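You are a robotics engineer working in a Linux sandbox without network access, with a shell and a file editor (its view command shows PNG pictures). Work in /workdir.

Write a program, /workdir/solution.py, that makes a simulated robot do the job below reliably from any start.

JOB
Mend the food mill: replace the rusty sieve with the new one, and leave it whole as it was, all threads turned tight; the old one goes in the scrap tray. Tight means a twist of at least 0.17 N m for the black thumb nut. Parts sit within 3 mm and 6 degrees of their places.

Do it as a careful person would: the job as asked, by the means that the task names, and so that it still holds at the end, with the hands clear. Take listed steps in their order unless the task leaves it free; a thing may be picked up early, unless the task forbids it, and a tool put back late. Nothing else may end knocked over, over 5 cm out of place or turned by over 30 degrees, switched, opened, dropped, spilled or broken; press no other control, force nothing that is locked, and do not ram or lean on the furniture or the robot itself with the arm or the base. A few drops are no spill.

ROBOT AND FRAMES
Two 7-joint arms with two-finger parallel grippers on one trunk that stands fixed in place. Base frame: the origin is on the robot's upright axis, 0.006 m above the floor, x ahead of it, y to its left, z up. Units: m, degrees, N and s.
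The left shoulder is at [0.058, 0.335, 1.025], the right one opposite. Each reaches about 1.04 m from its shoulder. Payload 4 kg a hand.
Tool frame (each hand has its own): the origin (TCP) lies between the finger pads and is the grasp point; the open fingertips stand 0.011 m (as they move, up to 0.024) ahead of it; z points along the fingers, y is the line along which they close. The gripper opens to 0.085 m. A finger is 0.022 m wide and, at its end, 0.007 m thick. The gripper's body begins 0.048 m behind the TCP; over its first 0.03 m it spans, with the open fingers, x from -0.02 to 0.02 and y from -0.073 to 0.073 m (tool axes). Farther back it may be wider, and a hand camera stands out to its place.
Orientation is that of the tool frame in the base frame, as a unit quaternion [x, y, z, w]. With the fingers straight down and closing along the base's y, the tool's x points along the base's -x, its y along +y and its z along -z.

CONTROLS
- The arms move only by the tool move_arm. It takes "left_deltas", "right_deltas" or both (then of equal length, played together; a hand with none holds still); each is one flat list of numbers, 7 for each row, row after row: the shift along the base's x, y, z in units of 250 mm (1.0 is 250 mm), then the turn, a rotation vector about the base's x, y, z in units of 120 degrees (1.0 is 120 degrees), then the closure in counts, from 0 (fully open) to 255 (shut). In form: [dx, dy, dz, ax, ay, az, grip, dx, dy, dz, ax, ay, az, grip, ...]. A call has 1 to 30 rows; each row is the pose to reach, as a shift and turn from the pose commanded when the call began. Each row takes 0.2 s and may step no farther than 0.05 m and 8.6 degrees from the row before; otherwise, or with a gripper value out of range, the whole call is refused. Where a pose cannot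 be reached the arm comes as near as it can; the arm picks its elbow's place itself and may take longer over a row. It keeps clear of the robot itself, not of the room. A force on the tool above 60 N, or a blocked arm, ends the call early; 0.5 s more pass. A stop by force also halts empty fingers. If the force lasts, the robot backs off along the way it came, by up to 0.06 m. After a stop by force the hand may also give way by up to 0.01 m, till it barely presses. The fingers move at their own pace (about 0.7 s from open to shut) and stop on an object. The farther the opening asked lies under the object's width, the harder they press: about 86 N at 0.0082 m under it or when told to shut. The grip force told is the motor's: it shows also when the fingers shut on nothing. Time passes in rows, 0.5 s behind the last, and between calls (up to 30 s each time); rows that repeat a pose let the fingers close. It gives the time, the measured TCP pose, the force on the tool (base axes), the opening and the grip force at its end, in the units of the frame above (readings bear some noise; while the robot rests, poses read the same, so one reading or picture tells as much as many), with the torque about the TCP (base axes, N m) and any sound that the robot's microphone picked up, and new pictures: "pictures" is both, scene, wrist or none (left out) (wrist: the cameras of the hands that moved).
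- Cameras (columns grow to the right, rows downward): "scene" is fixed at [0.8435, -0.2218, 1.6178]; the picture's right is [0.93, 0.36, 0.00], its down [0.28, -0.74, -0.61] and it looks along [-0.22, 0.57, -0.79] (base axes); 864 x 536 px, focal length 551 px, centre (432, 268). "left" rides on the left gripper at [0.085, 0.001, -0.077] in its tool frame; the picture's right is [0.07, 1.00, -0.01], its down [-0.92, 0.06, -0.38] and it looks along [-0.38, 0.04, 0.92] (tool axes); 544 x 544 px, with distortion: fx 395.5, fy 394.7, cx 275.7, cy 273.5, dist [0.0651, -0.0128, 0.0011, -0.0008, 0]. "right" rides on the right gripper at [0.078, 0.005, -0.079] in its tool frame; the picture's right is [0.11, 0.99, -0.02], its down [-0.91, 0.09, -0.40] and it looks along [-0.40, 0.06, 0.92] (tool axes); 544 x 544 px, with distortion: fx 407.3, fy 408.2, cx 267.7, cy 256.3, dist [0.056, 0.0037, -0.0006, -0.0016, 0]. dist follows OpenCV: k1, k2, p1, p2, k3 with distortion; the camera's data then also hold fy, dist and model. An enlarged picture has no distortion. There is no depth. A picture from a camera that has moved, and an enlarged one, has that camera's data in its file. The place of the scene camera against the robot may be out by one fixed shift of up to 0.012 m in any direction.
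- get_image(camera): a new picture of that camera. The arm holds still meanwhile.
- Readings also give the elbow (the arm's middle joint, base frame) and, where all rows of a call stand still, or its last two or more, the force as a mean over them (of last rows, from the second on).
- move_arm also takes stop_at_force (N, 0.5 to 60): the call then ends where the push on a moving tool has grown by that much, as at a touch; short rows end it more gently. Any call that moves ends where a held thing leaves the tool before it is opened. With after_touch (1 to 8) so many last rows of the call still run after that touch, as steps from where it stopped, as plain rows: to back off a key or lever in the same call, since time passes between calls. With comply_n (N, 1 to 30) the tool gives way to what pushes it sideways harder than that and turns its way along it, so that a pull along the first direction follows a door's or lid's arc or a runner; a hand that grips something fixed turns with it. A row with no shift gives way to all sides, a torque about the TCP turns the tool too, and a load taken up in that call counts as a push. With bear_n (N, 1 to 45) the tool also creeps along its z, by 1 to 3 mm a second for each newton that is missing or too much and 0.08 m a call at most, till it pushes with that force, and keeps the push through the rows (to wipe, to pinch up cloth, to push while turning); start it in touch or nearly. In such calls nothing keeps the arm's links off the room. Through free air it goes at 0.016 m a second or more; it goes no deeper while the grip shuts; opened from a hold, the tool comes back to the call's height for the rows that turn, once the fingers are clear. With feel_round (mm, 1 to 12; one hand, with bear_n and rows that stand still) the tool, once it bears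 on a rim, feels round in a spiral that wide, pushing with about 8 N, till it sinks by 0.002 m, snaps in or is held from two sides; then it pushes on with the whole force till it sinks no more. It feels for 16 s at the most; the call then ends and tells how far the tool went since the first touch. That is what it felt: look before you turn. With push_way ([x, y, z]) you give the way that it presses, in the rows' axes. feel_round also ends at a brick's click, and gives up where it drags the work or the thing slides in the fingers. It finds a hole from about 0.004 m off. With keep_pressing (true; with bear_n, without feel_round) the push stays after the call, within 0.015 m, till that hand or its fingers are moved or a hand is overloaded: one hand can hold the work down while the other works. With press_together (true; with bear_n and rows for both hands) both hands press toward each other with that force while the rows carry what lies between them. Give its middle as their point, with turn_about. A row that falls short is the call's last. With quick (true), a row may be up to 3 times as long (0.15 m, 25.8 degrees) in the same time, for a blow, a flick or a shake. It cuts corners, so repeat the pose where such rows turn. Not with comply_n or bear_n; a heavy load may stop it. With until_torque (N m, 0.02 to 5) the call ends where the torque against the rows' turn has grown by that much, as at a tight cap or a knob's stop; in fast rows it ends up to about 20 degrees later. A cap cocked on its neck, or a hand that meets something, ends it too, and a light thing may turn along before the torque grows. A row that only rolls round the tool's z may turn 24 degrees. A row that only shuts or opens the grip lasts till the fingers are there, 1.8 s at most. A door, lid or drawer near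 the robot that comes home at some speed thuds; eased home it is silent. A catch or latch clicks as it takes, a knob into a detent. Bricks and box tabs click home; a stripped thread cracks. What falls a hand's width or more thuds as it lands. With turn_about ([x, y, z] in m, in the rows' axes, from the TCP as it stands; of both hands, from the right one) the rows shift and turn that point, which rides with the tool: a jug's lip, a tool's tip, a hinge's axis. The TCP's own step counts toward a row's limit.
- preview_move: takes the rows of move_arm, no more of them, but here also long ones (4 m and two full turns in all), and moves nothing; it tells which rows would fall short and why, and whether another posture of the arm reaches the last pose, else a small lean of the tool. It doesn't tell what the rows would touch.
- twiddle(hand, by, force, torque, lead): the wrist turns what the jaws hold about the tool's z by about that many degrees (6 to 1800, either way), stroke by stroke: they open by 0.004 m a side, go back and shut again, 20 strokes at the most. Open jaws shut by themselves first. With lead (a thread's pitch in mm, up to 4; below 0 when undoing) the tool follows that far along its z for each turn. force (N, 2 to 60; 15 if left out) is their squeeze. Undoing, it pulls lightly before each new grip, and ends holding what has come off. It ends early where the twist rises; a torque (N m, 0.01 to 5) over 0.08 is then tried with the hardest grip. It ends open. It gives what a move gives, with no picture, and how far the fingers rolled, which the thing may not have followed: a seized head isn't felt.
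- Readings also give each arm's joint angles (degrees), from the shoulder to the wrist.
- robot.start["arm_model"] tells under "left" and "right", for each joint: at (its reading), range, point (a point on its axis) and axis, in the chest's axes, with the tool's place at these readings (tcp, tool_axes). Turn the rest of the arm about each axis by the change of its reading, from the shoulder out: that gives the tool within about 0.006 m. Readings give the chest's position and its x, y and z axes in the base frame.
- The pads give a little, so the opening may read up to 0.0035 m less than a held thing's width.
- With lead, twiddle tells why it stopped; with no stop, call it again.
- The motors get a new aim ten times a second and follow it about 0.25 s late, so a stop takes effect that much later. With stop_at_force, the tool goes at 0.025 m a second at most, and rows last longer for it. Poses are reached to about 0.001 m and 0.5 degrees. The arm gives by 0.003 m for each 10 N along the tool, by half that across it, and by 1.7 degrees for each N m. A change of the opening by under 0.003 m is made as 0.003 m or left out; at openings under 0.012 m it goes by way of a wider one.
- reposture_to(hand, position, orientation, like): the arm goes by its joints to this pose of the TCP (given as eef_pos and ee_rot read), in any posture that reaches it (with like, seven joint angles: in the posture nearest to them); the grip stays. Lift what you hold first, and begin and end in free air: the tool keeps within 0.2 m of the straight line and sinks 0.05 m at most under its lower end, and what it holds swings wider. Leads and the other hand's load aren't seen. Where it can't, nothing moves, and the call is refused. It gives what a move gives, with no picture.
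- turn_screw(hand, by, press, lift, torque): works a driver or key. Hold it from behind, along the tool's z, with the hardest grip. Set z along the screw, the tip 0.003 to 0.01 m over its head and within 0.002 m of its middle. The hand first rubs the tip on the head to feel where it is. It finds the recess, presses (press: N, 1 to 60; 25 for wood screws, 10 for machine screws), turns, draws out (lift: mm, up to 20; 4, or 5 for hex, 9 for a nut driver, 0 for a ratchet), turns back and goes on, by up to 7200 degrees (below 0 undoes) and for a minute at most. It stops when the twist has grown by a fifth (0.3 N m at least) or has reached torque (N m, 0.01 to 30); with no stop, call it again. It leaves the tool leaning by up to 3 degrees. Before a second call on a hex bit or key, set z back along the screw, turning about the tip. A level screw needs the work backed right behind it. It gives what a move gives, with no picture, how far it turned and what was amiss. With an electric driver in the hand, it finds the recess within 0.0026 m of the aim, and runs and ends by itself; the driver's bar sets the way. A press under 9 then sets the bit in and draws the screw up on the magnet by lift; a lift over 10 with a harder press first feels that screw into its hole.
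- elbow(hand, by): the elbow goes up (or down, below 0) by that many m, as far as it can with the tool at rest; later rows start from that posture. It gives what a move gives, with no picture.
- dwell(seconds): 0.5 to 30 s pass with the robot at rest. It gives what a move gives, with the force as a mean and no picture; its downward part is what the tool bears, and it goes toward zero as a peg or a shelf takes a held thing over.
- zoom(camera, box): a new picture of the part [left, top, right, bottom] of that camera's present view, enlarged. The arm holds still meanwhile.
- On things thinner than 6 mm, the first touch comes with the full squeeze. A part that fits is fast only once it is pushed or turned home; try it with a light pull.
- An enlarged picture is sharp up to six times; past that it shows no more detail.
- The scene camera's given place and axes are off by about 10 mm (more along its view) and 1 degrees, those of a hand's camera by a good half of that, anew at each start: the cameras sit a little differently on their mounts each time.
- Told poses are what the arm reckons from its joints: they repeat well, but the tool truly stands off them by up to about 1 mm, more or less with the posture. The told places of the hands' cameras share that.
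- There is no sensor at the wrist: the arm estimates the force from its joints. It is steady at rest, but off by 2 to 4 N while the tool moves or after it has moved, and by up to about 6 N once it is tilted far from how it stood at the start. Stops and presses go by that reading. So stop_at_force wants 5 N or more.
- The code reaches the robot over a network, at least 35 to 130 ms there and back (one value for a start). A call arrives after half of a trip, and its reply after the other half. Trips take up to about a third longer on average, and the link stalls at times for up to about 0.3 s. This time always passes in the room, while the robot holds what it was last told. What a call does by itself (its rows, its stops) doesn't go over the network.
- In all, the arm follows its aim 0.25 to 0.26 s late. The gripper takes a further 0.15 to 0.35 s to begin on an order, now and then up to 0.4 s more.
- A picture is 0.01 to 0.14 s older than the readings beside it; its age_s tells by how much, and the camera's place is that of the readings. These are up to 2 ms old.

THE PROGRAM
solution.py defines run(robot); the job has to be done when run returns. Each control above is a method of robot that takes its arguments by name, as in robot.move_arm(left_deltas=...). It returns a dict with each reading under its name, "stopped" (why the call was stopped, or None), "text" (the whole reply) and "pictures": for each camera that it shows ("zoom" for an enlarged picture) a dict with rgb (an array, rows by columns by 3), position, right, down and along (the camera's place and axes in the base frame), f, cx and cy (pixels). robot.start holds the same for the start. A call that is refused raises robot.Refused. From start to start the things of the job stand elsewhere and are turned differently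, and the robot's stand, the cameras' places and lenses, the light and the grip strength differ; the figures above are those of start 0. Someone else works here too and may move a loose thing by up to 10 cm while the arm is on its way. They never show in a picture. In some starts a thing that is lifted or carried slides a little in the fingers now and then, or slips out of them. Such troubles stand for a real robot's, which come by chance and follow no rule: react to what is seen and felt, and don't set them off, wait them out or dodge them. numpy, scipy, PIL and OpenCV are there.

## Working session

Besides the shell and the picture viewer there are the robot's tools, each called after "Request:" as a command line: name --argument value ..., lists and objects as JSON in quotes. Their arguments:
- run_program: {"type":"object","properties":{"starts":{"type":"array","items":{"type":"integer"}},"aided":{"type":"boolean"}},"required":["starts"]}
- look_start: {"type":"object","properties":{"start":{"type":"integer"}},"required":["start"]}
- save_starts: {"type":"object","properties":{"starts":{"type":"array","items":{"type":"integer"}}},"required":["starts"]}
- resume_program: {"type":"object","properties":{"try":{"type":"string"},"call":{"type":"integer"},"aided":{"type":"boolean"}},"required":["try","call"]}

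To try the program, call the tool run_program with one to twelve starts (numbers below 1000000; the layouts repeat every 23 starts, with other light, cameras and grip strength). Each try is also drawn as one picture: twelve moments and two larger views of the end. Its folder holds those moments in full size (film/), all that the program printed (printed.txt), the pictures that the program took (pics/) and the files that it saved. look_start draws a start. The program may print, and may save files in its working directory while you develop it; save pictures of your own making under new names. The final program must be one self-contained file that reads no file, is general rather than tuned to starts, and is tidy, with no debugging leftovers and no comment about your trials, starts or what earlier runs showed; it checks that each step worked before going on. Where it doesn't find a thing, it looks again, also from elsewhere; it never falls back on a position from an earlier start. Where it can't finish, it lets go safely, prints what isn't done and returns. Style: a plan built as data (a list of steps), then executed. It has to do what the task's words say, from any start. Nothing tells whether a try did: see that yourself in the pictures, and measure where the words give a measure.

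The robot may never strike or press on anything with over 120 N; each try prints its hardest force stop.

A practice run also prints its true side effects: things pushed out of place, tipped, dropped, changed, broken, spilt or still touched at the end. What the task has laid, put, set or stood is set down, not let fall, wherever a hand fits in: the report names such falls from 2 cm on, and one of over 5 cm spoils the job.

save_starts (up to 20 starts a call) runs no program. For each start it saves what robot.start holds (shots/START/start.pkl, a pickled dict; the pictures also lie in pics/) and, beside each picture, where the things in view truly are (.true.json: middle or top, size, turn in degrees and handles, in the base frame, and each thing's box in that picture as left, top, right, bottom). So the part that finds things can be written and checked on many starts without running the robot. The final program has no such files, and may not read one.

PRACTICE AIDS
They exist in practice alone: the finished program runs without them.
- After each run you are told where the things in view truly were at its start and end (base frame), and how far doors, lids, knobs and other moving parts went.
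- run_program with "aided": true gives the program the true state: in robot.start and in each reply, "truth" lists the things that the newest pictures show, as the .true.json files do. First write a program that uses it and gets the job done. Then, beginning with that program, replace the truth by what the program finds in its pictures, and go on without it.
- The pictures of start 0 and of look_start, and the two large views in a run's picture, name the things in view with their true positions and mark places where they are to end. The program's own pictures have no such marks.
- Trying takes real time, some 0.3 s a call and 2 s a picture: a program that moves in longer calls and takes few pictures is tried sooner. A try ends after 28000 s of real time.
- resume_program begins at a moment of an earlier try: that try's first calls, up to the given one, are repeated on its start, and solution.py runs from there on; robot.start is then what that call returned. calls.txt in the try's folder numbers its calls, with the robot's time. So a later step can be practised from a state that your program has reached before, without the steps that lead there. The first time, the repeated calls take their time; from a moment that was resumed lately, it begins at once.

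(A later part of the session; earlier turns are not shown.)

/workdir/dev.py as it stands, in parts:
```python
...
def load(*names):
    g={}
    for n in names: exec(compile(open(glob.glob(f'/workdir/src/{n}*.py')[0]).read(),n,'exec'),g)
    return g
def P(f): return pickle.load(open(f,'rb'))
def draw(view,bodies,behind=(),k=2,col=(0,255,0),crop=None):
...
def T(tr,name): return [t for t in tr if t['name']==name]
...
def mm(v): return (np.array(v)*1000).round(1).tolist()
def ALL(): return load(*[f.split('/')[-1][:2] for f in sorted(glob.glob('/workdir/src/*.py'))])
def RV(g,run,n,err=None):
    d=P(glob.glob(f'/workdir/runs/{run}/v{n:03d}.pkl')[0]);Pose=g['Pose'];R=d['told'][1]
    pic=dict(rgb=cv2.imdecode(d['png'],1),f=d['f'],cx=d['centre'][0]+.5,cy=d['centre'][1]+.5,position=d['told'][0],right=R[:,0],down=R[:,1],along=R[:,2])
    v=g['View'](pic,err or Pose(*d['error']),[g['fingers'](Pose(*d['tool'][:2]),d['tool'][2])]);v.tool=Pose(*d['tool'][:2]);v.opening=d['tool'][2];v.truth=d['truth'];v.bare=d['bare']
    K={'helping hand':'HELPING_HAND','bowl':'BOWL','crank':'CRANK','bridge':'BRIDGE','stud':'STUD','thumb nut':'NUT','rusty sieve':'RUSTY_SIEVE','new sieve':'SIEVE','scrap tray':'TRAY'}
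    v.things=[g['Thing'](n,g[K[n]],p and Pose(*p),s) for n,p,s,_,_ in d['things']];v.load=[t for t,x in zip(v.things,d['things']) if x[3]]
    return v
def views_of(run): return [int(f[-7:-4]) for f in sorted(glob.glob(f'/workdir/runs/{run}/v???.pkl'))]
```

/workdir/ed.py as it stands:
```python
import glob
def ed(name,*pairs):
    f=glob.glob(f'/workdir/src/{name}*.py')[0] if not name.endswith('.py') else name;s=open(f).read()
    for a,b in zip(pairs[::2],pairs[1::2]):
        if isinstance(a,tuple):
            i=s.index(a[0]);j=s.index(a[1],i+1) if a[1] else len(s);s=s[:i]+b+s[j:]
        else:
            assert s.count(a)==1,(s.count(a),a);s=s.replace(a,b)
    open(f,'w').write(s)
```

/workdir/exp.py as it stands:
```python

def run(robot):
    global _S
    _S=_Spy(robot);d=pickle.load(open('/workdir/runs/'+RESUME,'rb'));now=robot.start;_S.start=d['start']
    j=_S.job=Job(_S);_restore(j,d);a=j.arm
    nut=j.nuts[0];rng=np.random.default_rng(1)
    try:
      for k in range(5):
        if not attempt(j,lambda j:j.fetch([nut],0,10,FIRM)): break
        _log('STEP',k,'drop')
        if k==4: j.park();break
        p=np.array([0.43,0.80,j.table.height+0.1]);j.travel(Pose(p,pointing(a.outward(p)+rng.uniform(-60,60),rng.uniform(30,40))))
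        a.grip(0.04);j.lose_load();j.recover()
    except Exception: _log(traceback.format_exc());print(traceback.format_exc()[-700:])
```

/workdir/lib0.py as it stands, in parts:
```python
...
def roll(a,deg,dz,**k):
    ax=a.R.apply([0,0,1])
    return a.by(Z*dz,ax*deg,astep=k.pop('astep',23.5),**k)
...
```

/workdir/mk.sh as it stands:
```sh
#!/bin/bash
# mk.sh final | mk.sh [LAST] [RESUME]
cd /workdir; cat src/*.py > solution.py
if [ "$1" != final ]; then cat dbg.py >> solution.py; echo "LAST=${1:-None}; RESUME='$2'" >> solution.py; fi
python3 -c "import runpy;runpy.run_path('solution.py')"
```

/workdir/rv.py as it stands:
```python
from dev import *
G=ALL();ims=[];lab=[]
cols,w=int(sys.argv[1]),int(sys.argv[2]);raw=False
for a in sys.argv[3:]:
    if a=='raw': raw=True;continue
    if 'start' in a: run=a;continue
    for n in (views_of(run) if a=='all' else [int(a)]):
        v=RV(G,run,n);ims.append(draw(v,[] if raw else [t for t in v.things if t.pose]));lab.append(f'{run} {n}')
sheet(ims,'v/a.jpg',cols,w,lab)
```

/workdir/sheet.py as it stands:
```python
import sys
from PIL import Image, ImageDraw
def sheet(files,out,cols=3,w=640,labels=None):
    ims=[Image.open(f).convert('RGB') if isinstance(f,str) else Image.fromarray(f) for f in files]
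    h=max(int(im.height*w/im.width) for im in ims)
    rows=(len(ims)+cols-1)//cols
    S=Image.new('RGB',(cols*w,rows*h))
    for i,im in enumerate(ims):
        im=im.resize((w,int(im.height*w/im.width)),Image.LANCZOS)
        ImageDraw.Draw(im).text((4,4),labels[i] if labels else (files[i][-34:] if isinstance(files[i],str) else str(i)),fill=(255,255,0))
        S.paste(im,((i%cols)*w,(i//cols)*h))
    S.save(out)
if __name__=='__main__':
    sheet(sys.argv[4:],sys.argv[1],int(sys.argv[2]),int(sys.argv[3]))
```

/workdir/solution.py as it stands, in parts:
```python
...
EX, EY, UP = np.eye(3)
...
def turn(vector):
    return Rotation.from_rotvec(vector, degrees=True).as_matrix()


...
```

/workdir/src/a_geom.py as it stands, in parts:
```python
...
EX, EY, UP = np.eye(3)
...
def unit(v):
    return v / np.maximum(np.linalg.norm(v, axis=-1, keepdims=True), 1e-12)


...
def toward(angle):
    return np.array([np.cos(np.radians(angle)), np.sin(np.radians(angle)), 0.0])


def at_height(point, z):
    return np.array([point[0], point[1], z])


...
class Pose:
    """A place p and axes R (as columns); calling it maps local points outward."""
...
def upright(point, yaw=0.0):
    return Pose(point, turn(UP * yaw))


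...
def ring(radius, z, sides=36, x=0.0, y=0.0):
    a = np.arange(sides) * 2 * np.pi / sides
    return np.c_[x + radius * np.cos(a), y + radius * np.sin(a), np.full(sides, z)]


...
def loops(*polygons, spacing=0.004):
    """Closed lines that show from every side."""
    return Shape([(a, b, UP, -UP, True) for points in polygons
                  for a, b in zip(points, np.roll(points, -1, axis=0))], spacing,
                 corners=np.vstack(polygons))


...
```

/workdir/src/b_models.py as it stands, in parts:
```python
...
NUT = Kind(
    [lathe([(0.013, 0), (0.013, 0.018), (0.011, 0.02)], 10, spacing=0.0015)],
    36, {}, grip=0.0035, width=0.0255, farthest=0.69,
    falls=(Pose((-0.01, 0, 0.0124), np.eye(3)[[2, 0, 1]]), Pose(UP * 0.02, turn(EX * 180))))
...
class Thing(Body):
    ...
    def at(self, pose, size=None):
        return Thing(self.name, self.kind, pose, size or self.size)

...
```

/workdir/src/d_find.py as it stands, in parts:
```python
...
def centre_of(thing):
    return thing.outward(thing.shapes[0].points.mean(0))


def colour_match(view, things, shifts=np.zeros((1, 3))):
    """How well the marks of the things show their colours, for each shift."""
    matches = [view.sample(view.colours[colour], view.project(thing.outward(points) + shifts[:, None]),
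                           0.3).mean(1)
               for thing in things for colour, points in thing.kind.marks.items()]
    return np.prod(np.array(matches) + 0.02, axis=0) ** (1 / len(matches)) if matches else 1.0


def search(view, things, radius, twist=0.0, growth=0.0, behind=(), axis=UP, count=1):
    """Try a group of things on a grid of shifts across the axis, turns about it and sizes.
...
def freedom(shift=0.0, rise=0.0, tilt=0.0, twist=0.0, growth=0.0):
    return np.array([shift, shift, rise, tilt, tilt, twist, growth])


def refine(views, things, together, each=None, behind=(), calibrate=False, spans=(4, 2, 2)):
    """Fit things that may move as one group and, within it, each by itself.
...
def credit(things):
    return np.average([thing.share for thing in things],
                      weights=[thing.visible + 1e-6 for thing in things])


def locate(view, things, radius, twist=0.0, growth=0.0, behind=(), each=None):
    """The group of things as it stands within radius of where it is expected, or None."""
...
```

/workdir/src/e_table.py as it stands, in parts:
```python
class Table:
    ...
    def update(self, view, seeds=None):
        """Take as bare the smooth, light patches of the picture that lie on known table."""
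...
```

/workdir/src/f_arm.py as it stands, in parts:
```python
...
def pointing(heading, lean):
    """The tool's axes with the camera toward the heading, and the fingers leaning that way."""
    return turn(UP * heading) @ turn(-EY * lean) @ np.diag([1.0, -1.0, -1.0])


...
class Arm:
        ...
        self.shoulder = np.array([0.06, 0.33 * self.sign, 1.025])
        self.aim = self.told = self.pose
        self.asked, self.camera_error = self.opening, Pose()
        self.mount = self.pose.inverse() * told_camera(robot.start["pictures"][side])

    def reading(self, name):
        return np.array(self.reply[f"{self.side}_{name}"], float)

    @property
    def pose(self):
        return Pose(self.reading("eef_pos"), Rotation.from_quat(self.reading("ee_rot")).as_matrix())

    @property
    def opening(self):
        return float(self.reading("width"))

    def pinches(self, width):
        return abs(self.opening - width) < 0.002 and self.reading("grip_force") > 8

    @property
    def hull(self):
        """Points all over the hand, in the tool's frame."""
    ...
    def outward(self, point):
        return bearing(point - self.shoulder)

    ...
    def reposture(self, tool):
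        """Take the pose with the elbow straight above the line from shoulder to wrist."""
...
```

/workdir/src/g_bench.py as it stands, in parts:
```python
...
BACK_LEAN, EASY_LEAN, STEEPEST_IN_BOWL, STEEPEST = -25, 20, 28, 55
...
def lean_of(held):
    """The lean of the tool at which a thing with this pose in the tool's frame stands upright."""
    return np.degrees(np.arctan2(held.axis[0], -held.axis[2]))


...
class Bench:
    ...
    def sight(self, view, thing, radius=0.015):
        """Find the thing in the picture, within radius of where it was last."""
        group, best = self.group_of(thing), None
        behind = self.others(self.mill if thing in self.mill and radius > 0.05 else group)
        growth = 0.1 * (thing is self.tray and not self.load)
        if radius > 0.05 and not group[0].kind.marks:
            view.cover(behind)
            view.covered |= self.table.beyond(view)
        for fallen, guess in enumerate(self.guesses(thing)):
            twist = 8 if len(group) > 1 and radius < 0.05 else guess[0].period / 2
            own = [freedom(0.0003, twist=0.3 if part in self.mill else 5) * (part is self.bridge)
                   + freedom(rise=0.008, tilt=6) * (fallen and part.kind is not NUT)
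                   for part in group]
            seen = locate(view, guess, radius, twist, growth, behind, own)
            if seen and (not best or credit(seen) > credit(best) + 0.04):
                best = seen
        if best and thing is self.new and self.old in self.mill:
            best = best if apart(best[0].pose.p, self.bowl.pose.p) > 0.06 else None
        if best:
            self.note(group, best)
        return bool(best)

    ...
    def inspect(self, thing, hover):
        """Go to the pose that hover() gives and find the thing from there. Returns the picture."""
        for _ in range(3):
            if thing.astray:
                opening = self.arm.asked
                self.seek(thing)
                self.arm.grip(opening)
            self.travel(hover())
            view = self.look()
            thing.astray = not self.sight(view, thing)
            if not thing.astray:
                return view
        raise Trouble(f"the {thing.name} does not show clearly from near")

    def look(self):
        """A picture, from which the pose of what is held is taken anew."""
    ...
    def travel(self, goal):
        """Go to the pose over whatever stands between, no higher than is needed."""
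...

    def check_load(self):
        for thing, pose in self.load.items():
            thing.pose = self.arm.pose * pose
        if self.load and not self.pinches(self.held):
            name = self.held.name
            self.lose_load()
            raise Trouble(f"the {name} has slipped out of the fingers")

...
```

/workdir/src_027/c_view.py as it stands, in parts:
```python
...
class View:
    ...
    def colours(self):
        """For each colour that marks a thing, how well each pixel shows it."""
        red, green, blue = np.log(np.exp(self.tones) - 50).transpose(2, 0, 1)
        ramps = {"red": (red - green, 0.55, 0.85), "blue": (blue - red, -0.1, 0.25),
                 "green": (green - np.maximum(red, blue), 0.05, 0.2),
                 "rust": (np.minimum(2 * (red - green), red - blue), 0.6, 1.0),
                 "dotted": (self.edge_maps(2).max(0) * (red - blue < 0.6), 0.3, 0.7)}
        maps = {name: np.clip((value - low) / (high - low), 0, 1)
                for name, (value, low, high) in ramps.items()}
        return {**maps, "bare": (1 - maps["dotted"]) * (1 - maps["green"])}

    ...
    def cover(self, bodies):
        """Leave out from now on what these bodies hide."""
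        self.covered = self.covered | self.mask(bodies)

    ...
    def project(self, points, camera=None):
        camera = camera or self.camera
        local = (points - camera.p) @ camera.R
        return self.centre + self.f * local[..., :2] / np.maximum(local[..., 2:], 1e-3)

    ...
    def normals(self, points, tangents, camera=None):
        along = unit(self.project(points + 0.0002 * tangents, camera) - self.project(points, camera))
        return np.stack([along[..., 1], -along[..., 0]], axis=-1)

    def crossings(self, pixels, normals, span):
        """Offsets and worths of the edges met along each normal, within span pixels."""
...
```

```bash
cd /workdir && ls runs | tail -3 && grep -n -A2 "tall.query" src/g_bench.py && grep -E "seen|held|NOT|TROUBLE|STEP|!!|elbow" runs/029_start22/log.txt | cut -c1-150
```

```text
027_start5
028_start22
029_start22
303:        room = [tall.query((spots - 0.13 * outward)[:, :2])[0] - 0.08] * (
304-            lean_of(self.load[self.held]) > STEEPEST_IN_BOWL + 5)
305-        for offset, radius in self.held.kind.room:
141 365   seen thumb nut (281.1 661.8 713.5) yaw -11.9 tilt 0.1 size 1.002 share 0.77 err(-0.9 0.8 0.5) true yaw 42.0 tilt 0
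144 370   held thumb nut (-0.4 -0.3 23.7) [ 0.004 -0.001 -1.   ]
144 370 STEP 0 drop
152 383   seen thumb nut (448.5 824.9 712.2) yaw 22.1 tilt 0.0 size 1.002 share 0.64 err(-1.5 -0.1 -0.8) true yaw 37.0 tilt 0
155 390   seen thumb nut (448.7 824.6 712.2) yaw 19.0 tilt 0.0 size 1.002 share 0.73 err(-1.3 -0.4 -0.8) true yaw 37.0 tilt 0
158 396   held thumb nut (0.3 -0.3 23.1) [-0.001  0.002 -1.   ]
158 396 STEP 1 drop
166 407   seen thumb nut (300.4 792.1 712.2) yaw -8.0 tilt 0.0 size 1.002 share 0.76
169 414   seen thumb nut (301.3 791.5 712.2) yaw -9.9 tilt 0.0 size 1.002 share 0.81
172 421   held thumb nut (-0.7 -0.4 23.7) [ 0.006  0.001 -1.   ]
172 421 STEP 2 drop
180 433   seen thumb nut (520.5 848.3 732.2) yaw 22.5 tilt 180.0 size 1.002 share 0.67
183 440   seen thumb nut (521.4 847.7 732.2) yaw 20.5 tilt 180.0 size 1.002 share 0.61
186 447   held thumb nut (-0.4 -0.6 16.0) [-0.82   0.005  0.572]
        lean_of(self.load[self.held]) > STEEPEST_IN_BOWL + 5)
```

```bash
cd /workdir && python3 - <<'E'
from dev import *
for n in views_of('029_start22'):
    d=P(f'runs/029_start22/v{n:03d}.pkl');print(n,d['truth'] and [(t['centre'],t['tilt']) for t in T(d['truth'],'black thumb nut')],[mm(t[1][0]) for t in d['things'] if t[0]=='thumb nut'])
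E
python3 rv.py 3 420 029_start22 152 166 169 180 183
```

```text
141 [([0.303, 0.792, 0.723], 0), ([0.282, 0.661, 0.723], 0)] [[281.6, 662.2, 713.5], [301.8, 791.7, 712.7]]
152 [([0.303, 0.792, 0.723], 0), ([0.45, 0.825, 0.723], 0)] [[440.8, 813.9, 712.2], [301.8, 791.7, 712.7]]
155 [([0.303, 0.792, 0.723], 0), ([0.45, 0.825, 0.723], 0)] [[448.5, 824.9, 712.2], [301.8, 791.7, 712.7]]
166 [] [[447.6, 802.9, 712.2], [301.8, 791.7, 712.7]]
169 [] [[300.4, 792.1, 712.2], [301.8, 791.7, 712.7]]
180 [] [[443.4, 807.8, 712.2], [301.8, 791.7, 712.7]]
183 [] [[520.5, 848.3, 732.2], [301.8, 791.7, 712.7]]
```

View /workdir/v/a.jpg

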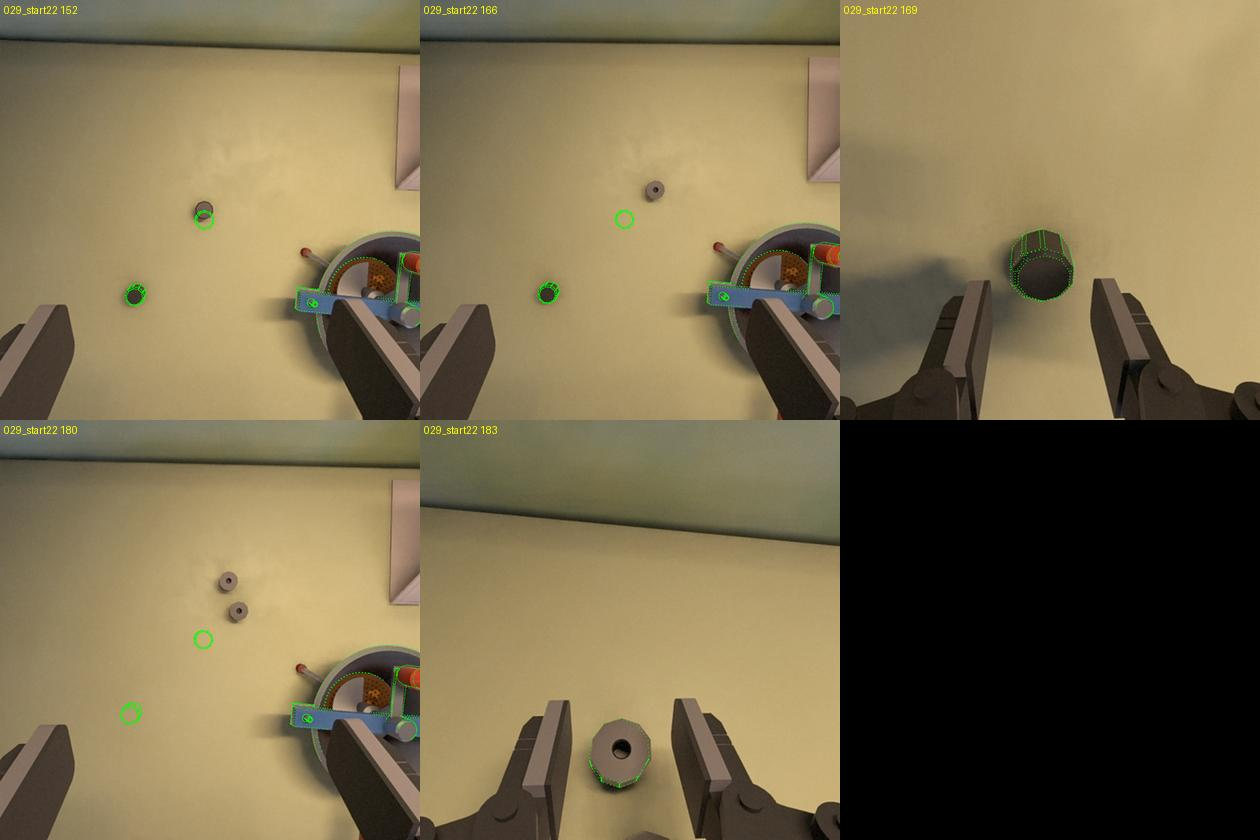

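```bash
cd /workdir && python3 - <<'E'
from ed import ed
ed('g_',
('        room = [tall.query','        for offset, radius'),
'''        steep = lean_of(self.load[self.held]) > STEEPEST_IN_BOWL + 5
        room = [tall.query((spots - 0.13 * outward)[:, :2])[0] - 0.08] if steep else []
''',
'if radius > 0.05 and not group[0].kind.marks:','if radius > 0.05 and group[0].kind is NUT:')
ed('b_','''(0.011, 0.02)], 10, spacing=0.0015)],
    36, {},''','''(0.011, 0.02)], 10, spacing=0.0015),
     loops(ring(0.004, 0, 32))],
    36, {"any": np.array([UP * 0.01])},''')
ed('c_','''return {**maps, "bare"''','''return {**maps, "any": np.ones_like(red), "bare"''')
from dev import *
G=ALL();globals().update(G)
v=RV(G,'029_start22',183);n=[t for t in v.things if t.name=='thumb nut'][0]
n=locate(v,[n],0.015,18)[0];print(n.share)
for r in (0.003,0.0033,0.0036,0.0038,0.004,0.0042,0.0045):
    pts=n.outward(ring(r,0,32));tg=np.roll(pts,-1,0)-np.roll(pts,1,0);o,w=v.crossings(v.project(pts),v.normals(pts,unit(tg)),2);print(r,((w>0.3)&(abs(o)<1.1)).any(1).mean(),end='; ')
E
```

```text
0.6851851851851852
0.003 0.0625; 0.0033 0.21875; 0.0036 0.21875; 0.0038 0.46875; 0.004 1.0; 0.0042 1.0; 0.0045 0.46875; 
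```

```bash
cd /workdir && sed -i 's/loops(ring(0.004, 0, 32))/loops(ring(0.0041, 0, 32))/' src/b_models.py && ./mk.sh None 027_start22/state7.pkl; cat exp.py >> solution.py
```

```text
(no output)
```

Request:
resume_program --try "027_start22" --call 139 --aided true

```text
start 22: the program ran to its end; ended at 788 s after 128 calls; force stops 0; side effects: fm nut1 was dropped, not set down; picture: runs/030_start22/film.png
truly, at the start (base frame, m): food mill bowl middle [0.519, 0.638, 0.763], turned -56.0 degrees; new sieve middle [0.608, 0.393, 0.725], turned -70.0 degrees; mill paddle middle [0.551, 0.59, 0.777], turned -56.0 degrees; blue mill bridge middle [0.551, 0.591, 0.797], turned -56.0 degrees; black thumb nut middle [0.465, 0.532, 0.812], turned -56.0 degrees; black thumb nut middle [0.638, 0.649, 0.814], turned 46.0 degrees; mill crank middle [0.568, 0.566, 0.825], turned -56.0 degrees; rusty sieve middle [0.551, 0.591, 0.745], turned -56.0 degrees; scrap top [0.807, 0.363, 0.717], turned -29.0 degrees; tablecloth clip middle [0.645, -0.016, 0.735], turned 51.0 degrees
truly, at the end (base frame, m): food mill bowl middle [0.512, 0.551, 0.763], turned 45.0 degrees; new sieve middle [0.608, 0.393, 0.725], turned -70.0 degrees; mill paddle middle [0.552, 0.592, 0.777], turned 48.0 degrees; blue mill bridge middle [0.552, 0.591, 0.797], turned 45.0 degrees; black thumb nut middle [0.303, 0.792, 0.723], turned -63.0 degrees; black thumb nut middle [0.437, 0.803, 0.726], turned -29.0 degrees; mill crank middle [0.572, 0.614, 0.825], turned 48.0 degrees; rusty sieve middle [0.552, 0.592, 0.745], turned 45.0 degrees; scrap top [0.807, 0.363, 0.717], turned -29.0 degrees
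Trouble: the thumb nut is not to be seen
Trouble: the thumb nut is not to be seen
Trouble: the thumb nut is not to be seen
Trouble: the thumb nut is not to be seen
Trouble: the thumb nut is not to be seen
Trouble: the thumb nut is not to be seen
```

```bash
cd /workdir && grep -E "seen|held|NOT|TROUBLE|STEP|!!|elbow" runs/030_start22/log.txt | cut -c1-150 | head -8; cat > t20.py <<'E'
from dev import *
G=ALL();globals().update(G)
run,n=sys.argv[1],int(sys.argv[2]);rad=float(sys.argv[3])
v=RV(G,run,n);nut=[t for t in v.things if t.name=='thumb nut'][0];print([(t['centre'],t['tilt'],t['yaw']) for t in T(v.truth,'black thumb nut')])
behind=[t for t in v.things if t.pose and t is not nut]
if rad>0.05: v.cover(behind)
ground=upright(at_height(centre_of(nut),v.things[0].pose.p[2]));ims=[];lab=[]
for rest in (Pose(),*NUT.falls):
    g=[nut.at(ground*Pose(rest.p*nut.size,rest.R))]
    for i,c in enumerate(search(v,g,rad,g[0].period/2,0,behind,count=3)):
        r=refine([v],c,freedom(0.003,twist=3),None,behind);print(mm(centre_of(r[0])),'%.0f %.2f c%.2f'%(r[0].pose.tilt,credit(r),colour_match(v,c)[0]))
        if i==0: ims.append(draw(v,r,k=6 if rad>0.05 else 2,crop=40));lab.append('%.2f'%credit(r))
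sheet(ims,'v/a.jpg',3,300,lab)
E
python3 t20.py 030_start22 152 0.16
```

```text
141 365   seen thumb nut (281.2 661.7 713.5) yaw -11.7 tilt 0.1 size 1.002 share 0.75 err(-0.8 0.7 0.5) true yaw 42.0 tilt 0
144 370   held thumb nut (-0.7 -0.2 23.9) [ 0.004 -0.001 -1.   ]
144 370 STEP 0 drop
152 384   NOT SIGHTED thumb nut
154 388   NOT SIGHTED thumb nut
156 397   NOT SIGHTED thumb nut
158 405   NOT SIGHTED thumb nut
160 414   NOT SIGHTED thumb nut
[([0.303, 0.792, 0.723], 0, -63.0), ([0.437, 0.803, 0.726], 90, -29.0)]
[429.2, 804.8, 723.8] 0 0.28 c1.02
[435.7, 803.2, 723.8] 0 0.28 c1.02
[435.9, 803.7, 723.8] 0 0.28 c1.02
[435.7, 802.0, 724.6] 90 0.59 c1.02
[436.8, 805.1, 724.6] 90 0.46 c1.02
[437.5, 804.7, 724.6] 90 0.45 c1.02
[430.6, 804.2, 720.6] 180 0.32 c1.02
[435.0, 801.8, 720.6] 180 0.36 c1.02
[435.0, 802.0, 720.6] 180 0.34 c1.02
```

View /workdir/v/a.jpg

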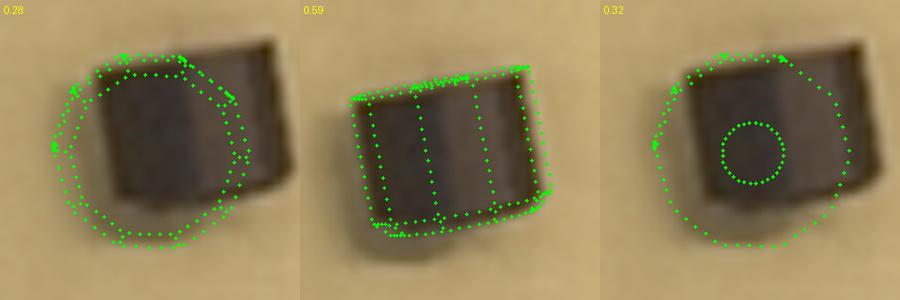

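```bash
cd /workdir && python3 - <<'E'
from ed import ed
ed('b_','''    falls=(Pose((-0.01, 0, 0.0124), np.eye(3)[[2, 0, 1]]), Pose(UP * 0.02, turn(EX * 180))))''',
'''    falls=(Pose(UP * 0.02, turn(EX * 180)),
           *(Pose((-0.01, 0, 0.013), turn(EY * 90) @ turn(UP * roll)) for roll in (0, 12, 24))))''',
'farthest=0.69,','farthest=0.69, sure=0.45,',
'    room: tuple','    sure: float = 0.5        # the share of its edges that proves it in a wide search\n    room: tuple',
'    grip=0.006, width=0.012, falls=','    grip=0.006, width=0.012, sure=0.62,\n    falls=',
'''0.05, 0.022)})''','''0.05, 0.022)}, sure=0.62)''')
ed('d_','0.5 if near or len(things) > 1 else 0.62','min(things[0].kind.sure, 0.5 if near else 1.0)')
E
./mk.sh None 027_start22/state7.pkl; cat exp.py >> solution.py
```

```text
(no output)
```

Request:
resume_program --try "027_start22" --call 139 --aided true

```text
start 22: the program ran to its end; ended at 651 s after 140 calls; force stops 0; side effects: the hand isn't clear of fm nut1; picture: runs/031_start22/film.png
truly, at the start (base frame, m): food mill bowl middle [0.519, 0.638, 0.763], turned -56.0 degrees; new sieve middle [0.608, 0.393, 0.725], turned -70.0 degrees; mill paddle middle [0.551, 0.59, 0.777], turned -56.0 degrees; blue mill bridge middle [0.551, 0.591, 0.797], turned -56.0 degrees; black thumb nut middle [0.465, 0.532, 0.812], turned -56.0 degrees; black thumb nut middle [0.638, 0.649, 0.814], turned 46.0 degrees; mill crank middle [0.568, 0.566, 0.825], turned -56.0 degrees; rusty sieve middle [0.551, 0.591, 0.745], turned -56.0 degrees; scrap top [0.807, 0.363, 0.717], turned -29.0 degrees; tablecloth clip middle [0.645, -0.016, 0.735], turned 51.0 degrees
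truly, at the end (base frame, m): food mill bowl middle [0.512, 0.551, 0.763], turned 45.0 degrees; new sieve middle [0.608, 0.393, 0.725], turned -70.0 degrees; mill paddle middle [0.552, 0.592, 0.777], turned 48.0 degrees; blue mill bridge middle [0.552, 0.591, 0.797], turned 45.0 degrees; black thumb nut middle [0.303, 0.792, 0.723], turned -63.0 degrees; black thumb nut middle [0.542, 0.822, 0.723], turned 28.0 degrees; mill crank middle [0.572, 0.614, 0.825], turned 48.0 degrees; rusty sieve middle [0.552, 0.592, 0.745], turned 45.0 degrees; scrap top [0.807, 0.363, 0.717], turned -29.0 degrees; leaflet middle [0.896, 0.619, 0.836], turned -40.0 degrees
```

```bash
cd /workdir && grep -E "seen|held|NOT|TROUBLE|STEP|!!|elbow" runs/031_start22/log.txt | cut -c1-130 | head -48
```

```text
141 365   seen thumb nut (281.1 661.7 713.5) yaw -11.9 tilt 0.1 size 1.002 share 0.77 err(-0.9 0.7 0.5) true yaw 42.0 tilt 0
144 370   held thumb nut (-0.8 -0.7 24.1) [ 0.004 -0.001 -1.   ]
144 370 STEP 0 drop
152 383   seen thumb nut (410.4 769.5 732.2) yaw 9.3 tilt 180.0 size 1.002 share 0.67
155 394   seen thumb nut (412.0 769.1 732.2) yaw 10.4 tilt 180.0 size 1.002 share 0.71
158 400   held thumb nut (-0.5 -0.7 15.4) [-0.82   0.004  0.573]
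160 404   seen thumb nut (324.5 663.5 747.2) yaw -40.8 tilt 99.9 size 1.002 share 0.77 err(-1.5 0.7 0.4) true yaw -82.0 tilt 100
160 404   held thumb nut (-0.1 -0.0 15.1) [-0.82   0.001  0.572]
167 414   seen thumb nut (307.7 672.2 725.2) yaw -51.9 tilt 90.0 size 1.002 share 0.55 err(-5.1 1.3 -0.8) true yaw -54.0 tilt 90
170 424   seen thumb nut (327.2 669.3 725.2) yaw -144.0 tilt 90.0 size 1.002 share 0.55 err(0.1 0.4 -0.8) true yaw -54.0 tilt 90
174 439   held thumb nut (4.3 -0.6 20.5) [-0.906  0.003 -0.424]
176 443   seen thumb nut (172.7 766.9 739.7) yaw -106.0 tilt 43.6 size 1.002 share 0.54 err(-0.5 0.3 1.0) true yaw 63.0 tilt 44
176 443   held thumb nut (4.3 0.1 17.4) [-0.931 -0.001 -0.365]
182 452     elbow 0 l p(173.5 767.7 772.0) e(0.0 0.0 0.0) r0.0 F[1, 2, 0] Tz0.06 w85.1 g0 j[-66, 56, 17, 76, 168, -74, -167]
184 455   seen thumb nut (173.5 778.4 712.2) yaw 18.4 tilt 0.0 size 1.002 share 0.63 err(-1.5 -0.6 -0.8) true yaw 75.0 tilt 0
186 462     elbow 0 l p(150.9 745.0 1055.7) e(0.0 0.0 0.0) r0.0 F[1, -1, 1] Tz0.14 w36.4 g0 j[-8, 1, 74, 109, 175, -50, -172]
188 464   seen thumb nut (174.0 777.9 712.2) yaw -15.9 tilt 0.0 size 1.002 share 0.72 err(-1.0 -1.1 -0.8) true yaw 75.0 tilt 0
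191 471   held thumb nut (2.2 -0.5 24.3) [ 0.01  -0.013 -1.   ]
191 471 STEP 1 drop
192 473     elbow 0 l p(174.6 775.8 739.9) e(0.0 0.0 0.0) r0.0 F[1, 0, 1] Tz-0.07 w25.5 g45 j[-60, 47, 23, 105, 151, -34, -171]
200 486   seen thumb nut (455.5 806.4 712.2) yaw 22.1 tilt 0.0 size 1.002 share 0.67 err(-1.5 0.4 -0.8) true yaw 4.0 tilt 0
203 494   seen thumb nut (455.7 806.0 712.2) yaw -14.0 tilt 0.0 size 1.002 share 0.71 err(-1.3 -0.0 -0.8) true yaw 4.0 tilt 0
206 501   held thumb nut (0.1 -0.2 23.2) [-0.005  0.002 -1.   ]
206 501 STEP 2 drop
214 512   seen thumb nut (518.2 850.5 732.2) yaw -0.5 tilt 180.0 size 1.002 share 0.75
217 522   seen thumb nut (519.2 849.5 732.2) yaw -0.7 tilt 180.0 size 1.002 share 0.72
220 529   held thumb nut (-0.6 -0.1 16.3) [-0.817 -0.001  0.577]
221 531     elbow 0 l p(508.7 841.9 738.8) e(0.0 0.0 0.0) r0.0 F[1, 0, 0] Tz0.13 w25.5 g46 j[-86, 75, -46, 104, 174, 35, -121]
223 536   seen thumb nut (423.1 783.1 745.9) yaw -40.1 tilt 100.2 size 1.002 share 0.79 err(-0.9 0.3 1.1) true yaw -61.0 tilt 100
223 536   held thumb nut (-0.1 -0.0 16.1) [-0.817 -0.002  0.576]
230 544   seen thumb nut (410.6 773.7 725.2) yaw 35.4 tilt 90.0 size 1.002 share 0.58 err(-1.2 -0.5 -0.8) true yaw -54.0 tilt 90
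232 552     elbow 0 l p(393.8 771.1 1056.4) e(0.0 0.0 0.0) r0.0 F[1, 1, 1] Tz0.10 w36.7 g0 j[-33, 19, 29, 87, 165, -54, -166]
234 554   seen thumb nut (426.4 785.0 725.2) yaw -143.9 tilt 90.0 size 1.002 share 0.62 err(-1.7 -0.9 -0.8) true yaw -54.0 tilt 90
238 566   held thumb nut (0.1 -0.1 23.5) [-0.576 -0.004 -0.817]
240 570   seen thumb nut (319.1 660.8 734.3) yaw -145.8 tilt 10.3 size 1.002 share 0.71 err(-0.3 0.8 1.2) true yaw -20.0 tilt 10
240 570   held thumb nut (1.5 -0.1 23.9) [-0.579 -0.006 -0.816]
246 580     elbow 0 l p(326.0 665.4 771.4) e(0.0 0.0 0.0) r0.0 F[1, 1, 1] Tz0.06 w85.1 g0 j[-40, 53, 13, 83, 175, -69, -162]
248 585   seen thumb nut (323.0 661.2 712.2) yaw -4.4 tilt 0.0 size 1.002 share 0.55 err(-1.0 -0.8 -0.8) true yaw -20.0 tilt 0
250 594     elbow 0 l p(290.0 647.5 1056.9) e(0.0 0.0 0.0) r0.0 F[0, -1, 1] Tz0.00 w36.7 g0 j[73, 6, 138, 113, 169, -51, -163]
252 598   seen thumb nut (322.7 661.3 712.2) yaw -2.0 tilt 0.0 size 1.002 share 0.69 err(-1.3 -0.7 -0.8) true yaw -20.0 tilt 0
253 602     elbow 0 l p(323.1 661.2 768.9) e(0.0 0.0 0.0) r0.0 F[-1, -1, 0] Tz0.03 w36.7 g0 j[-35, 41, 24, 111, 152, -34, -170]
257 608   held thumb nut (0.5 0.3 24.1) [ 0.004 -0.001 -1.   ]
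257 608 STEP 3 drop
264 620     elbow 0 l p(429.6 799.6 842.4) e(0.0 0.0 0.0) r0.0 F[1, 0, 1] Tz0.11 w84.7 g0 j[3, 68, 80, 102, 107, -43, -175]
266 623   seen thumb nut (427.0 822.3 712.2) yaw 13.1 tilt 0.0 size 1.002 share 0.70 err(-1.0 0.3 -0.8) true yaw 30.0 tilt 0
268 632     elbow 0 l p(400.4 803.1 1056.6) e(0.0 0.0 0.0) r0.0 F[0, 0, 2] Tz0.05 w36.4 g0 j[-35, 24, 30, 81, 163, -57, -166]
270 635   seen thumb nut (427.3 822.3 712.2) yaw 12.0 tilt 0.0 size 1.002 share 0.72 err(-0.7 0.3 -0.8) true yaw 30.0 tilt 0
273 642   held thumb nut (0.3 0.3 23.3) [-0.002 -0.001 -1.   ]
```

```bash
cd /workdir && python3 - <<'E'
from ed import ed
ed('f_','''    def pinches(self, width):''','''    @property
    def tangled(self):
        """Whether the upper arm or the wrist has rolled over, which leaves no room for turning."""
        return np.abs(self.reading("joint angles")[[2, 4]]).max() > 100

    def pinches(self, width):''')
ed('g_','''            self.travel(hover())
            view = self.look()
            thing.astray''','''            self.travel(hover())
            if self.arm.tangled and not self.load:
                self.untangle()
                self.travel(hover())
            view = self.look()
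            thing.astray''',
'''    def check_load(self):''','''    def untangle(self):
        """Roll the arm's joints back, high over the table where the wrist is nearly straight."""
        heading = self.arm.outward(self.bowl.pose.p)
        aloft = Pose(self.arm.shoulder + 0.62 * toward(heading), pointing(heading, 45))
        self.travel(aloft)
        self.arm.reposture(aloft)

    def check_load(self):''')
E
cat > sm.py <<'E'
# compact summary of whole runs
import sys,re,glob,numpy as np
for d in sorted(glob.glob('runs/'+sys.argv[1]+'*'),key=lambda d:int(d.split('start')[1])):
    J={'l':[],'r':[]};tw=[];h=[];ev=[];low=[];step=0;F=0;end=''
    for l in open(d+'/log.txt'):
        w=l.split()
        if ' STEP ' in l: step=w[3]
        m=re.search(r' ([lr]) p\(.*F(\[.*?\]).* j(\[.*\])',l)
        if m:
            J[m[1]].append(eval(m[3]));f=np.linalg.norm(eval(m[2]))
            if f>F: F=f;Fw=f'{w[0]}{m[1]}/s{step}'
        if w[2:3]==['twist']: tw.append(w[3][1:])
        if w[2:4]==['nut','height']: h.append('%.1f'%float(w[4]));tw.append('|') if int(step)>10 else 0
        if 'NOT SIGHTED' in l and step!='2': ev.append(f'{w[0]}/s{step}?{w[4]}')
        if 'TROUBLE' in l or 'REFUSED' in l or 'Traceback' in l: ev.append(f'{w[0]}/s{step}!')
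        if 'heard' in l: ev.append(f'{w[0]}/s{step}:'+l.split('heard:')[1].split('|')[0].strip())
        if w[2:3]==['repo'] and step!='0': ev.append(f'{w[0]}/s{step}repo')
        if w[2:3]==['seen'] and float(l.split('share ')[1][:4])<0.58 and w[3] not in('stud','bridge'): low.append(f'{w[0]}{w[3][0]}'+l.split('share ')[1][1:4])
        if w[2:3]==['END']: end=w[4]
    print(d[5:],'tw',' '.join(tw),'h',' '.join(h),'F%.0f@%s'%(F,Fw),'ev',' '.join(ev[:14]),'low',' '.join(low[:12]))
E
./mk.sh None && echo ok
```

```text
ok
```

Request:
run_program --starts '[17,1,18,0,3,6]' --aided true

```text
start 17: the program ran to its end; ended at 886 s after 344 calls; force stops 0; side effects: none; picture: runs/032_start17/film.png
truly, at the start (base frame, m): food mill bowl middle [0.702, -0.395, 0.766], turned -126.0 degrees; new sieve middle [0.359, -0.778, 0.729], turned -70.0 degrees; mill paddle middle [0.669, -0.442, 0.781], turned -126.0 degrees; blue mill bridge middle [0.669, -0.442, 0.801], turned -126.0 degrees; black thumb nut middle [0.584, -0.38, 0.817], turned -126.0 degrees; black thumb nut middle [0.753, -0.503, 0.817], turned -31.0 degrees; mill crank middle [0.651, -0.466, 0.829], turned -126.0 degrees; rusty sieve middle [0.669, -0.442, 0.749], turned -126.0 degrees; scrap top [0.459, -0.569, 0.721], turned -125.0 degrees; scrap tray middle [0.459, -0.569, 0.728], turned -125.0 degrees
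truly, at the end (base frame, m): food mill bowl middle [0.701, -0.395, 0.766], turned -125.0 degrees; new sieve middle [0.668, -0.441, 0.749], turned -114.0 degrees; mill paddle middle [0.668, -0.442, 0.781], turned -125.0 degrees; blue mill bridge middle [0.668, -0.443, 0.801], turned -125.0 degrees; black thumb nut middle [0.582, -0.382, 0.816], turned 94.0 degrees; black thumb nut middle [0.754, -0.502, 0.816], turned -178.0 degrees; mill crank middle [0.651, -0.467, 0.829], turned -125.0 degrees; rusty sieve middle [0.459, -0.569, 0.733], turned -51.0 degrees; scrap top [0.459, -0.569, 0.721], turned -125.0 degrees; scrap tray middle [0.459, -0.569, 0.728], turned -125.0 degrees
The mill is mended.

start 1: the program ran to its end; ended at 793 s after 318 calls; force stops 0; side effects: none; picture: runs/032_start1/film.png
truly, at the start (base frame, m): food mill bowl middle [0.547, 0.594, 0.761], turned -48.0 degrees; new sieve middle [0.675, 0.381, 0.725], turned -42.0 degrees; mill paddle middle [0.583, 0.553, 0.775], turned -48.0 degrees; blue mill bridge middle [0.583, 0.553, 0.795], turned -48.0 degrees; black thumb nut middle [0.508, 0.486, 0.811], turned -171.0 degrees; black thumb nut middle [0.658, 0.62, 0.81], turned -76.0 degrees; mill crank middle [0.603, 0.532, 0.821], turned -48.0 degrees; rusty sieve middle [0.583, 0.553, 0.744], turned -48.0 degrees; scrap top [0.834, 0.31, 0.717], turned -55.0 degrees; tablecloth clip middle [0.68, -0.032, 0.735], turned 50.0 degrees
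truly, at the end (base frame, m): food mill bowl middle [0.544, 0.599, 0.761], turned -47.0 degrees; new sieve middle [0.58, 0.558, 0.744], turned -114.0 degrees; mill paddle middle [0.58, 0.558, 0.775], turned -51.0 degrees; blue mill bridge middle [0.581, 0.558, 0.795], turned -48.0 degrees; black thumb nut middle [0.507, 0.49, 0.809], turned 72.0 degrees; black thumb nut middle [0.655, 0.627, 0.809], turned 162.0 degrees; mill crank middle [0.598, 0.536, 0.821], turned -51.0 degrees; rusty sieve middle [0.834, 0.31, 0.729], turned 18.0 degrees; scrap top [0.834, 0.31, 0.717], turned -55.0 degrees
The mill is mended.

start 18: the program ran to its end; ended at 831 s after 330 calls; force stops 0; side effects: none; picture: runs/032_start18/film.png
truly, at the start (base frame, m): food mill bowl middle [0.651, -0.322, 0.763], turned -93.0 degrees; new sieve middle [0.516, -0.602, 0.728], turned -98.0 degrees; mill paddle middle [0.648, -0.376, 0.777], turned -93.0 degrees; blue mill bridge middle [0.648, -0.375, 0.796], turned -93.0 degrees; black thumb nut middle [0.551, -0.37, 0.811], turned 139.0 degrees; black thumb nut middle [0.745, -0.381, 0.81], turned -93.0 degrees; mill crank middle [0.646, -0.403, 0.821], turned -93.0 degrees; rusty sieve middle [0.648, -0.375, 0.747], turned -93.0 degrees; scrap top [0.432, -0.761, 0.721], turned -139.0 degrees; scrap tray middle [0.432, -0.761, 0.728], turned -139.0 degrees; leaflet middle [0.722, -0.788, 0.857], turned -124.0 degrees
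truly, at the end (base frame, m): food mill bowl middle [0.649, -0.323, 0.763], turned -92.0 degrees; new sieve middle [0.646, -0.376, 0.747], turned -133.0 degrees; mill paddle middle [0.646, -0.376, 0.777], turned -94.0 degrees; blue mill bridge middle [0.647, -0.377, 0.796], turned -92.0 degrees; black thumb nut middle [0.55, -0.374, 0.81], turned 125.0 degrees; black thumb nut middle [0.745, -0.379, 0.81], turned -113.0 degrees; mill crank middle [0.644, -0.404, 0.821], turned -94.0 degrees; rusty sieve middle [0.433, -0.761, 0.732], turned -75.0 degrees; scrap top [0.432, -0.761, 0.721], turned -139.0 degrees
The mill is mended.

start 0: the program ran to its end; ended at 805 s after 327 calls; force stops 0; side effects: none; picture: runs/032_start0/film.png
truly, at the start (base frame, m): food mill bowl middle [0.586, 0.601, 0.761], turned -56.0 degrees; new sieve middle [0.718, 0.376, 0.725], turned 21.0 degrees; mill paddle middle [0.616, 0.557, 0.774], turned -56.0 degrees; blue mill bridge middle [0.616, 0.557, 0.793], turned -56.0 degrees; black thumb nut middle [0.535, 0.502, 0.807], turned -56.0 degrees; black thumb nut middle [0.697, 0.612, 0.808], turned 162.0 degrees; mill crank middle [0.632, 0.534, 0.819], turned -56.0 degrees; rusty sieve middle [0.616, 0.557, 0.744], turned -56.0 degrees; scrap top [0.864, 0.178, 0.718], turned -36.0 degrees; tablecloth clip middle [0.636, -0.12, 0.736], turned 39.0 degrees
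truly, at the end (base frame, m): food mill bowl middle [0.578, 0.607, 0.761], turned -55.0 degrees; new sieve middle [0.609, 0.564, 0.744], turned -57.0 degrees; mill paddle middle [0.61, 0.563, 0.774], turned -46.0 degrees; blue mill bridge middle [0.609, 0.563, 0.793], turned -55.0 degrees; black thumb nut middle [0.53, 0.507, 0.807], turned -25.0 degrees; black thumb nut middle [0.689, 0.62, 0.807], turned -154.0 degrees; mill crank middle [0.629, 0.543, 0.819], turned -46.0 degrees; rusty sieve middle [0.864, 0.178, 0.73], turned 9.0 degrees; scrap top [0.864, 0.178, 0.718], turned -36.0 degrees
The mill is mended.

start 3: the program ran to its end; ended at 447 s after 178 calls; force stops 0; side effects: none; picture: runs/032_start3/film.png
truly, at the start (base frame, m): food mill bowl middle [0.519, 0.642, 0.775], turned -51.0 degrees; new sieve middle [0.715, 0.417, 0.74], turned -41.0 degrees; mill paddle middle [0.553, 0.6, 0.789], turned -51.0 degrees; blue mill bridge middle [0.553, 0.6, 0.808], turned -51.0 degrees; black thumb nut middle [0.476, 0.539, 0.822], turned -51.0 degrees; black thumb nut middle [0.629, 0.661, 0.823], turned -112.0 degrees; mill crank middle [0.57, 0.578, 0.834], turned -51.0 degrees; rusty sieve middle [0.553, 0.6, 0.759], turned -51.0 degrees; scrap top [0.818, 0.312, 0.733], turned -51.0 degrees; tablecloth clip middle [0.665, -0.03, 0.751], turned 50.0 degrees
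truly, at the end (base frame, m): food mill bowl middle [0.515, 0.561, 0.775], turned 48.0 degrees; new sieve middle [0.715, 0.417, 0.74], turned -41.0 degrees; mill paddle middle [0.55, 0.601, 0.789], turned 47.0 degrees; blue mill bridge middle [0.551, 0.601, 0.808], turned 48.0 degrees; black thumb nut middle [0.583, 0.611, 0.762], turned -8.0 degrees; black thumb nut middle [0.293, 0.69, 0.738], turned -141.0 degrees; mill crank middle [0.569, 0.622, 0.834], turned 47.0 degrees; rusty sieve middle [0.55, 0.601, 0.759], turned 47.0 degrees; scrap top [0.818, 0.312, 0.733], turned -51.0 degrees
Trouble: the thumb nut has not come off
Trouble: the fingers have missed the thumb nut
Trouble: the thumb nut does not stand on its stud
Trouble: the thumb nut does not stand on its stud
Trouble: the thumb nut does not stand on its stud
Trouble: the thumb nut does not stand on its stud
Not done: take off the second thumb nut; let go of the handle; lift out the crank, bridge and paddle; put the rusty sieve in the scrap tray; lay the new sieve in the bowl; put back the crank, bridge and paddle; hold the mill by its handle again; screw the second thumb nut tight; screw the first thumb nut tight; let go of the handle again; turn the mill back as it stood; stand clear

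start 6: the program ran to its end; ended at 825 s after 339 calls; force stops 0; side effects: none; picture: runs/032_start6/film.png
truly, at the start (base frame, m): food mill bowl middle [0.589, 0.639, 0.759], turned -63.0 degrees; new sieve middle [0.785, 0.361, 0.722], turned -153.0 degrees; mill paddle middle [0.614, 0.589, 0.773], turned -63.0 degrees; blue mill bridge middle [0.614, 0.59, 0.793], turned -63.0 degrees; black thumb nut middle [0.523, 0.544, 0.808], turned 130.0 degrees; black thumb nut middle [0.705, 0.635, 0.808], turned 178.0 degrees; mill crank middle [0.627, 0.563, 0.819], turned -63.0 degrees; rusty sieve middle [0.614, 0.59, 0.741], turned -63.0 degrees; scrap top [0.89, 0.175, 0.714], turned -57.0 degrees; tablecloth clip middle [0.687, -0.137, 0.732], turned 40.0 degrees; magazine middle [0.864, -0.4, 0.785], turned 34.0 degrees; magazine middle [0.869, -0.407, 0.795], turned 38.0 degrees; magazine middle [0.863, -0.387, 0.775], turned 53.0 degrees; magazine middle [0.864, -0.387, 0.765], turned 28.0 degrees; magazine middle [0.877, -0.399, 0.755], turned 32.0 degrees
truly, at the end (base frame, m): food mill bowl middle [0.59, 0.64, 0.759], turned -61.0 degrees; new sieve middle [0.617, 0.591, 0.741], turned 126.0 degrees; mill paddle middle [0.617, 0.59, 0.773], turned -67.0 degrees; blue mill bridge middle [0.616, 0.59, 0.793], turned -61.0 degrees; black thumb nut middle [0.528, 0.542, 0.807], turned -140.0 degrees; black thumb nut middle [0.706, 0.64, 0.807], turned -63.0 degrees; mill crank middle [0.628, 0.564, 0.819], turned -67.0 degrees; rusty sieve middle [0.89, 0.175, 0.726], turned 3.0 degrees; scrap top [0.89, 0.175, 0.714], turned -57.0 degrees
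The mill is mended.
```

```bash
cd /workdir && python3 sm.py 032
```

```text
032_start0 tw .39 | .23 .59 | h 0.4 -0.6 -0.1 -1.2 F6@297l/s13 ev  low 
032_start1 tw .50 | .10 .60 | h 0.5 -0.1 -1.2 -1.2 F5@138l/s5 ev  low 169r.33 183n.46
032_start3 tw  h 0.8 -0.6 6.9 F7@133l/s5 ev 134/s5?stud 137/s5! 150/s5! 155/s5! 160/s5! 165/s5! 170/s5! low 134t.47
032_start6 tw .12 0.02 .22 .32 | .34 | h -0.7 0.4 -0.2 -1.8 F6@264l/s12 ev  low 
032_start17 tw .51 | .54 | h 0.7 0.4 -0.1 -0.4 F8@259r/s12 ev  low 189n.54
032_start18 tw .01 .38 | 0.02 .22 .49 | h -0.4 0.9 -0.2 -0.2 F6@207l/s11 ev  low 177r.52
```

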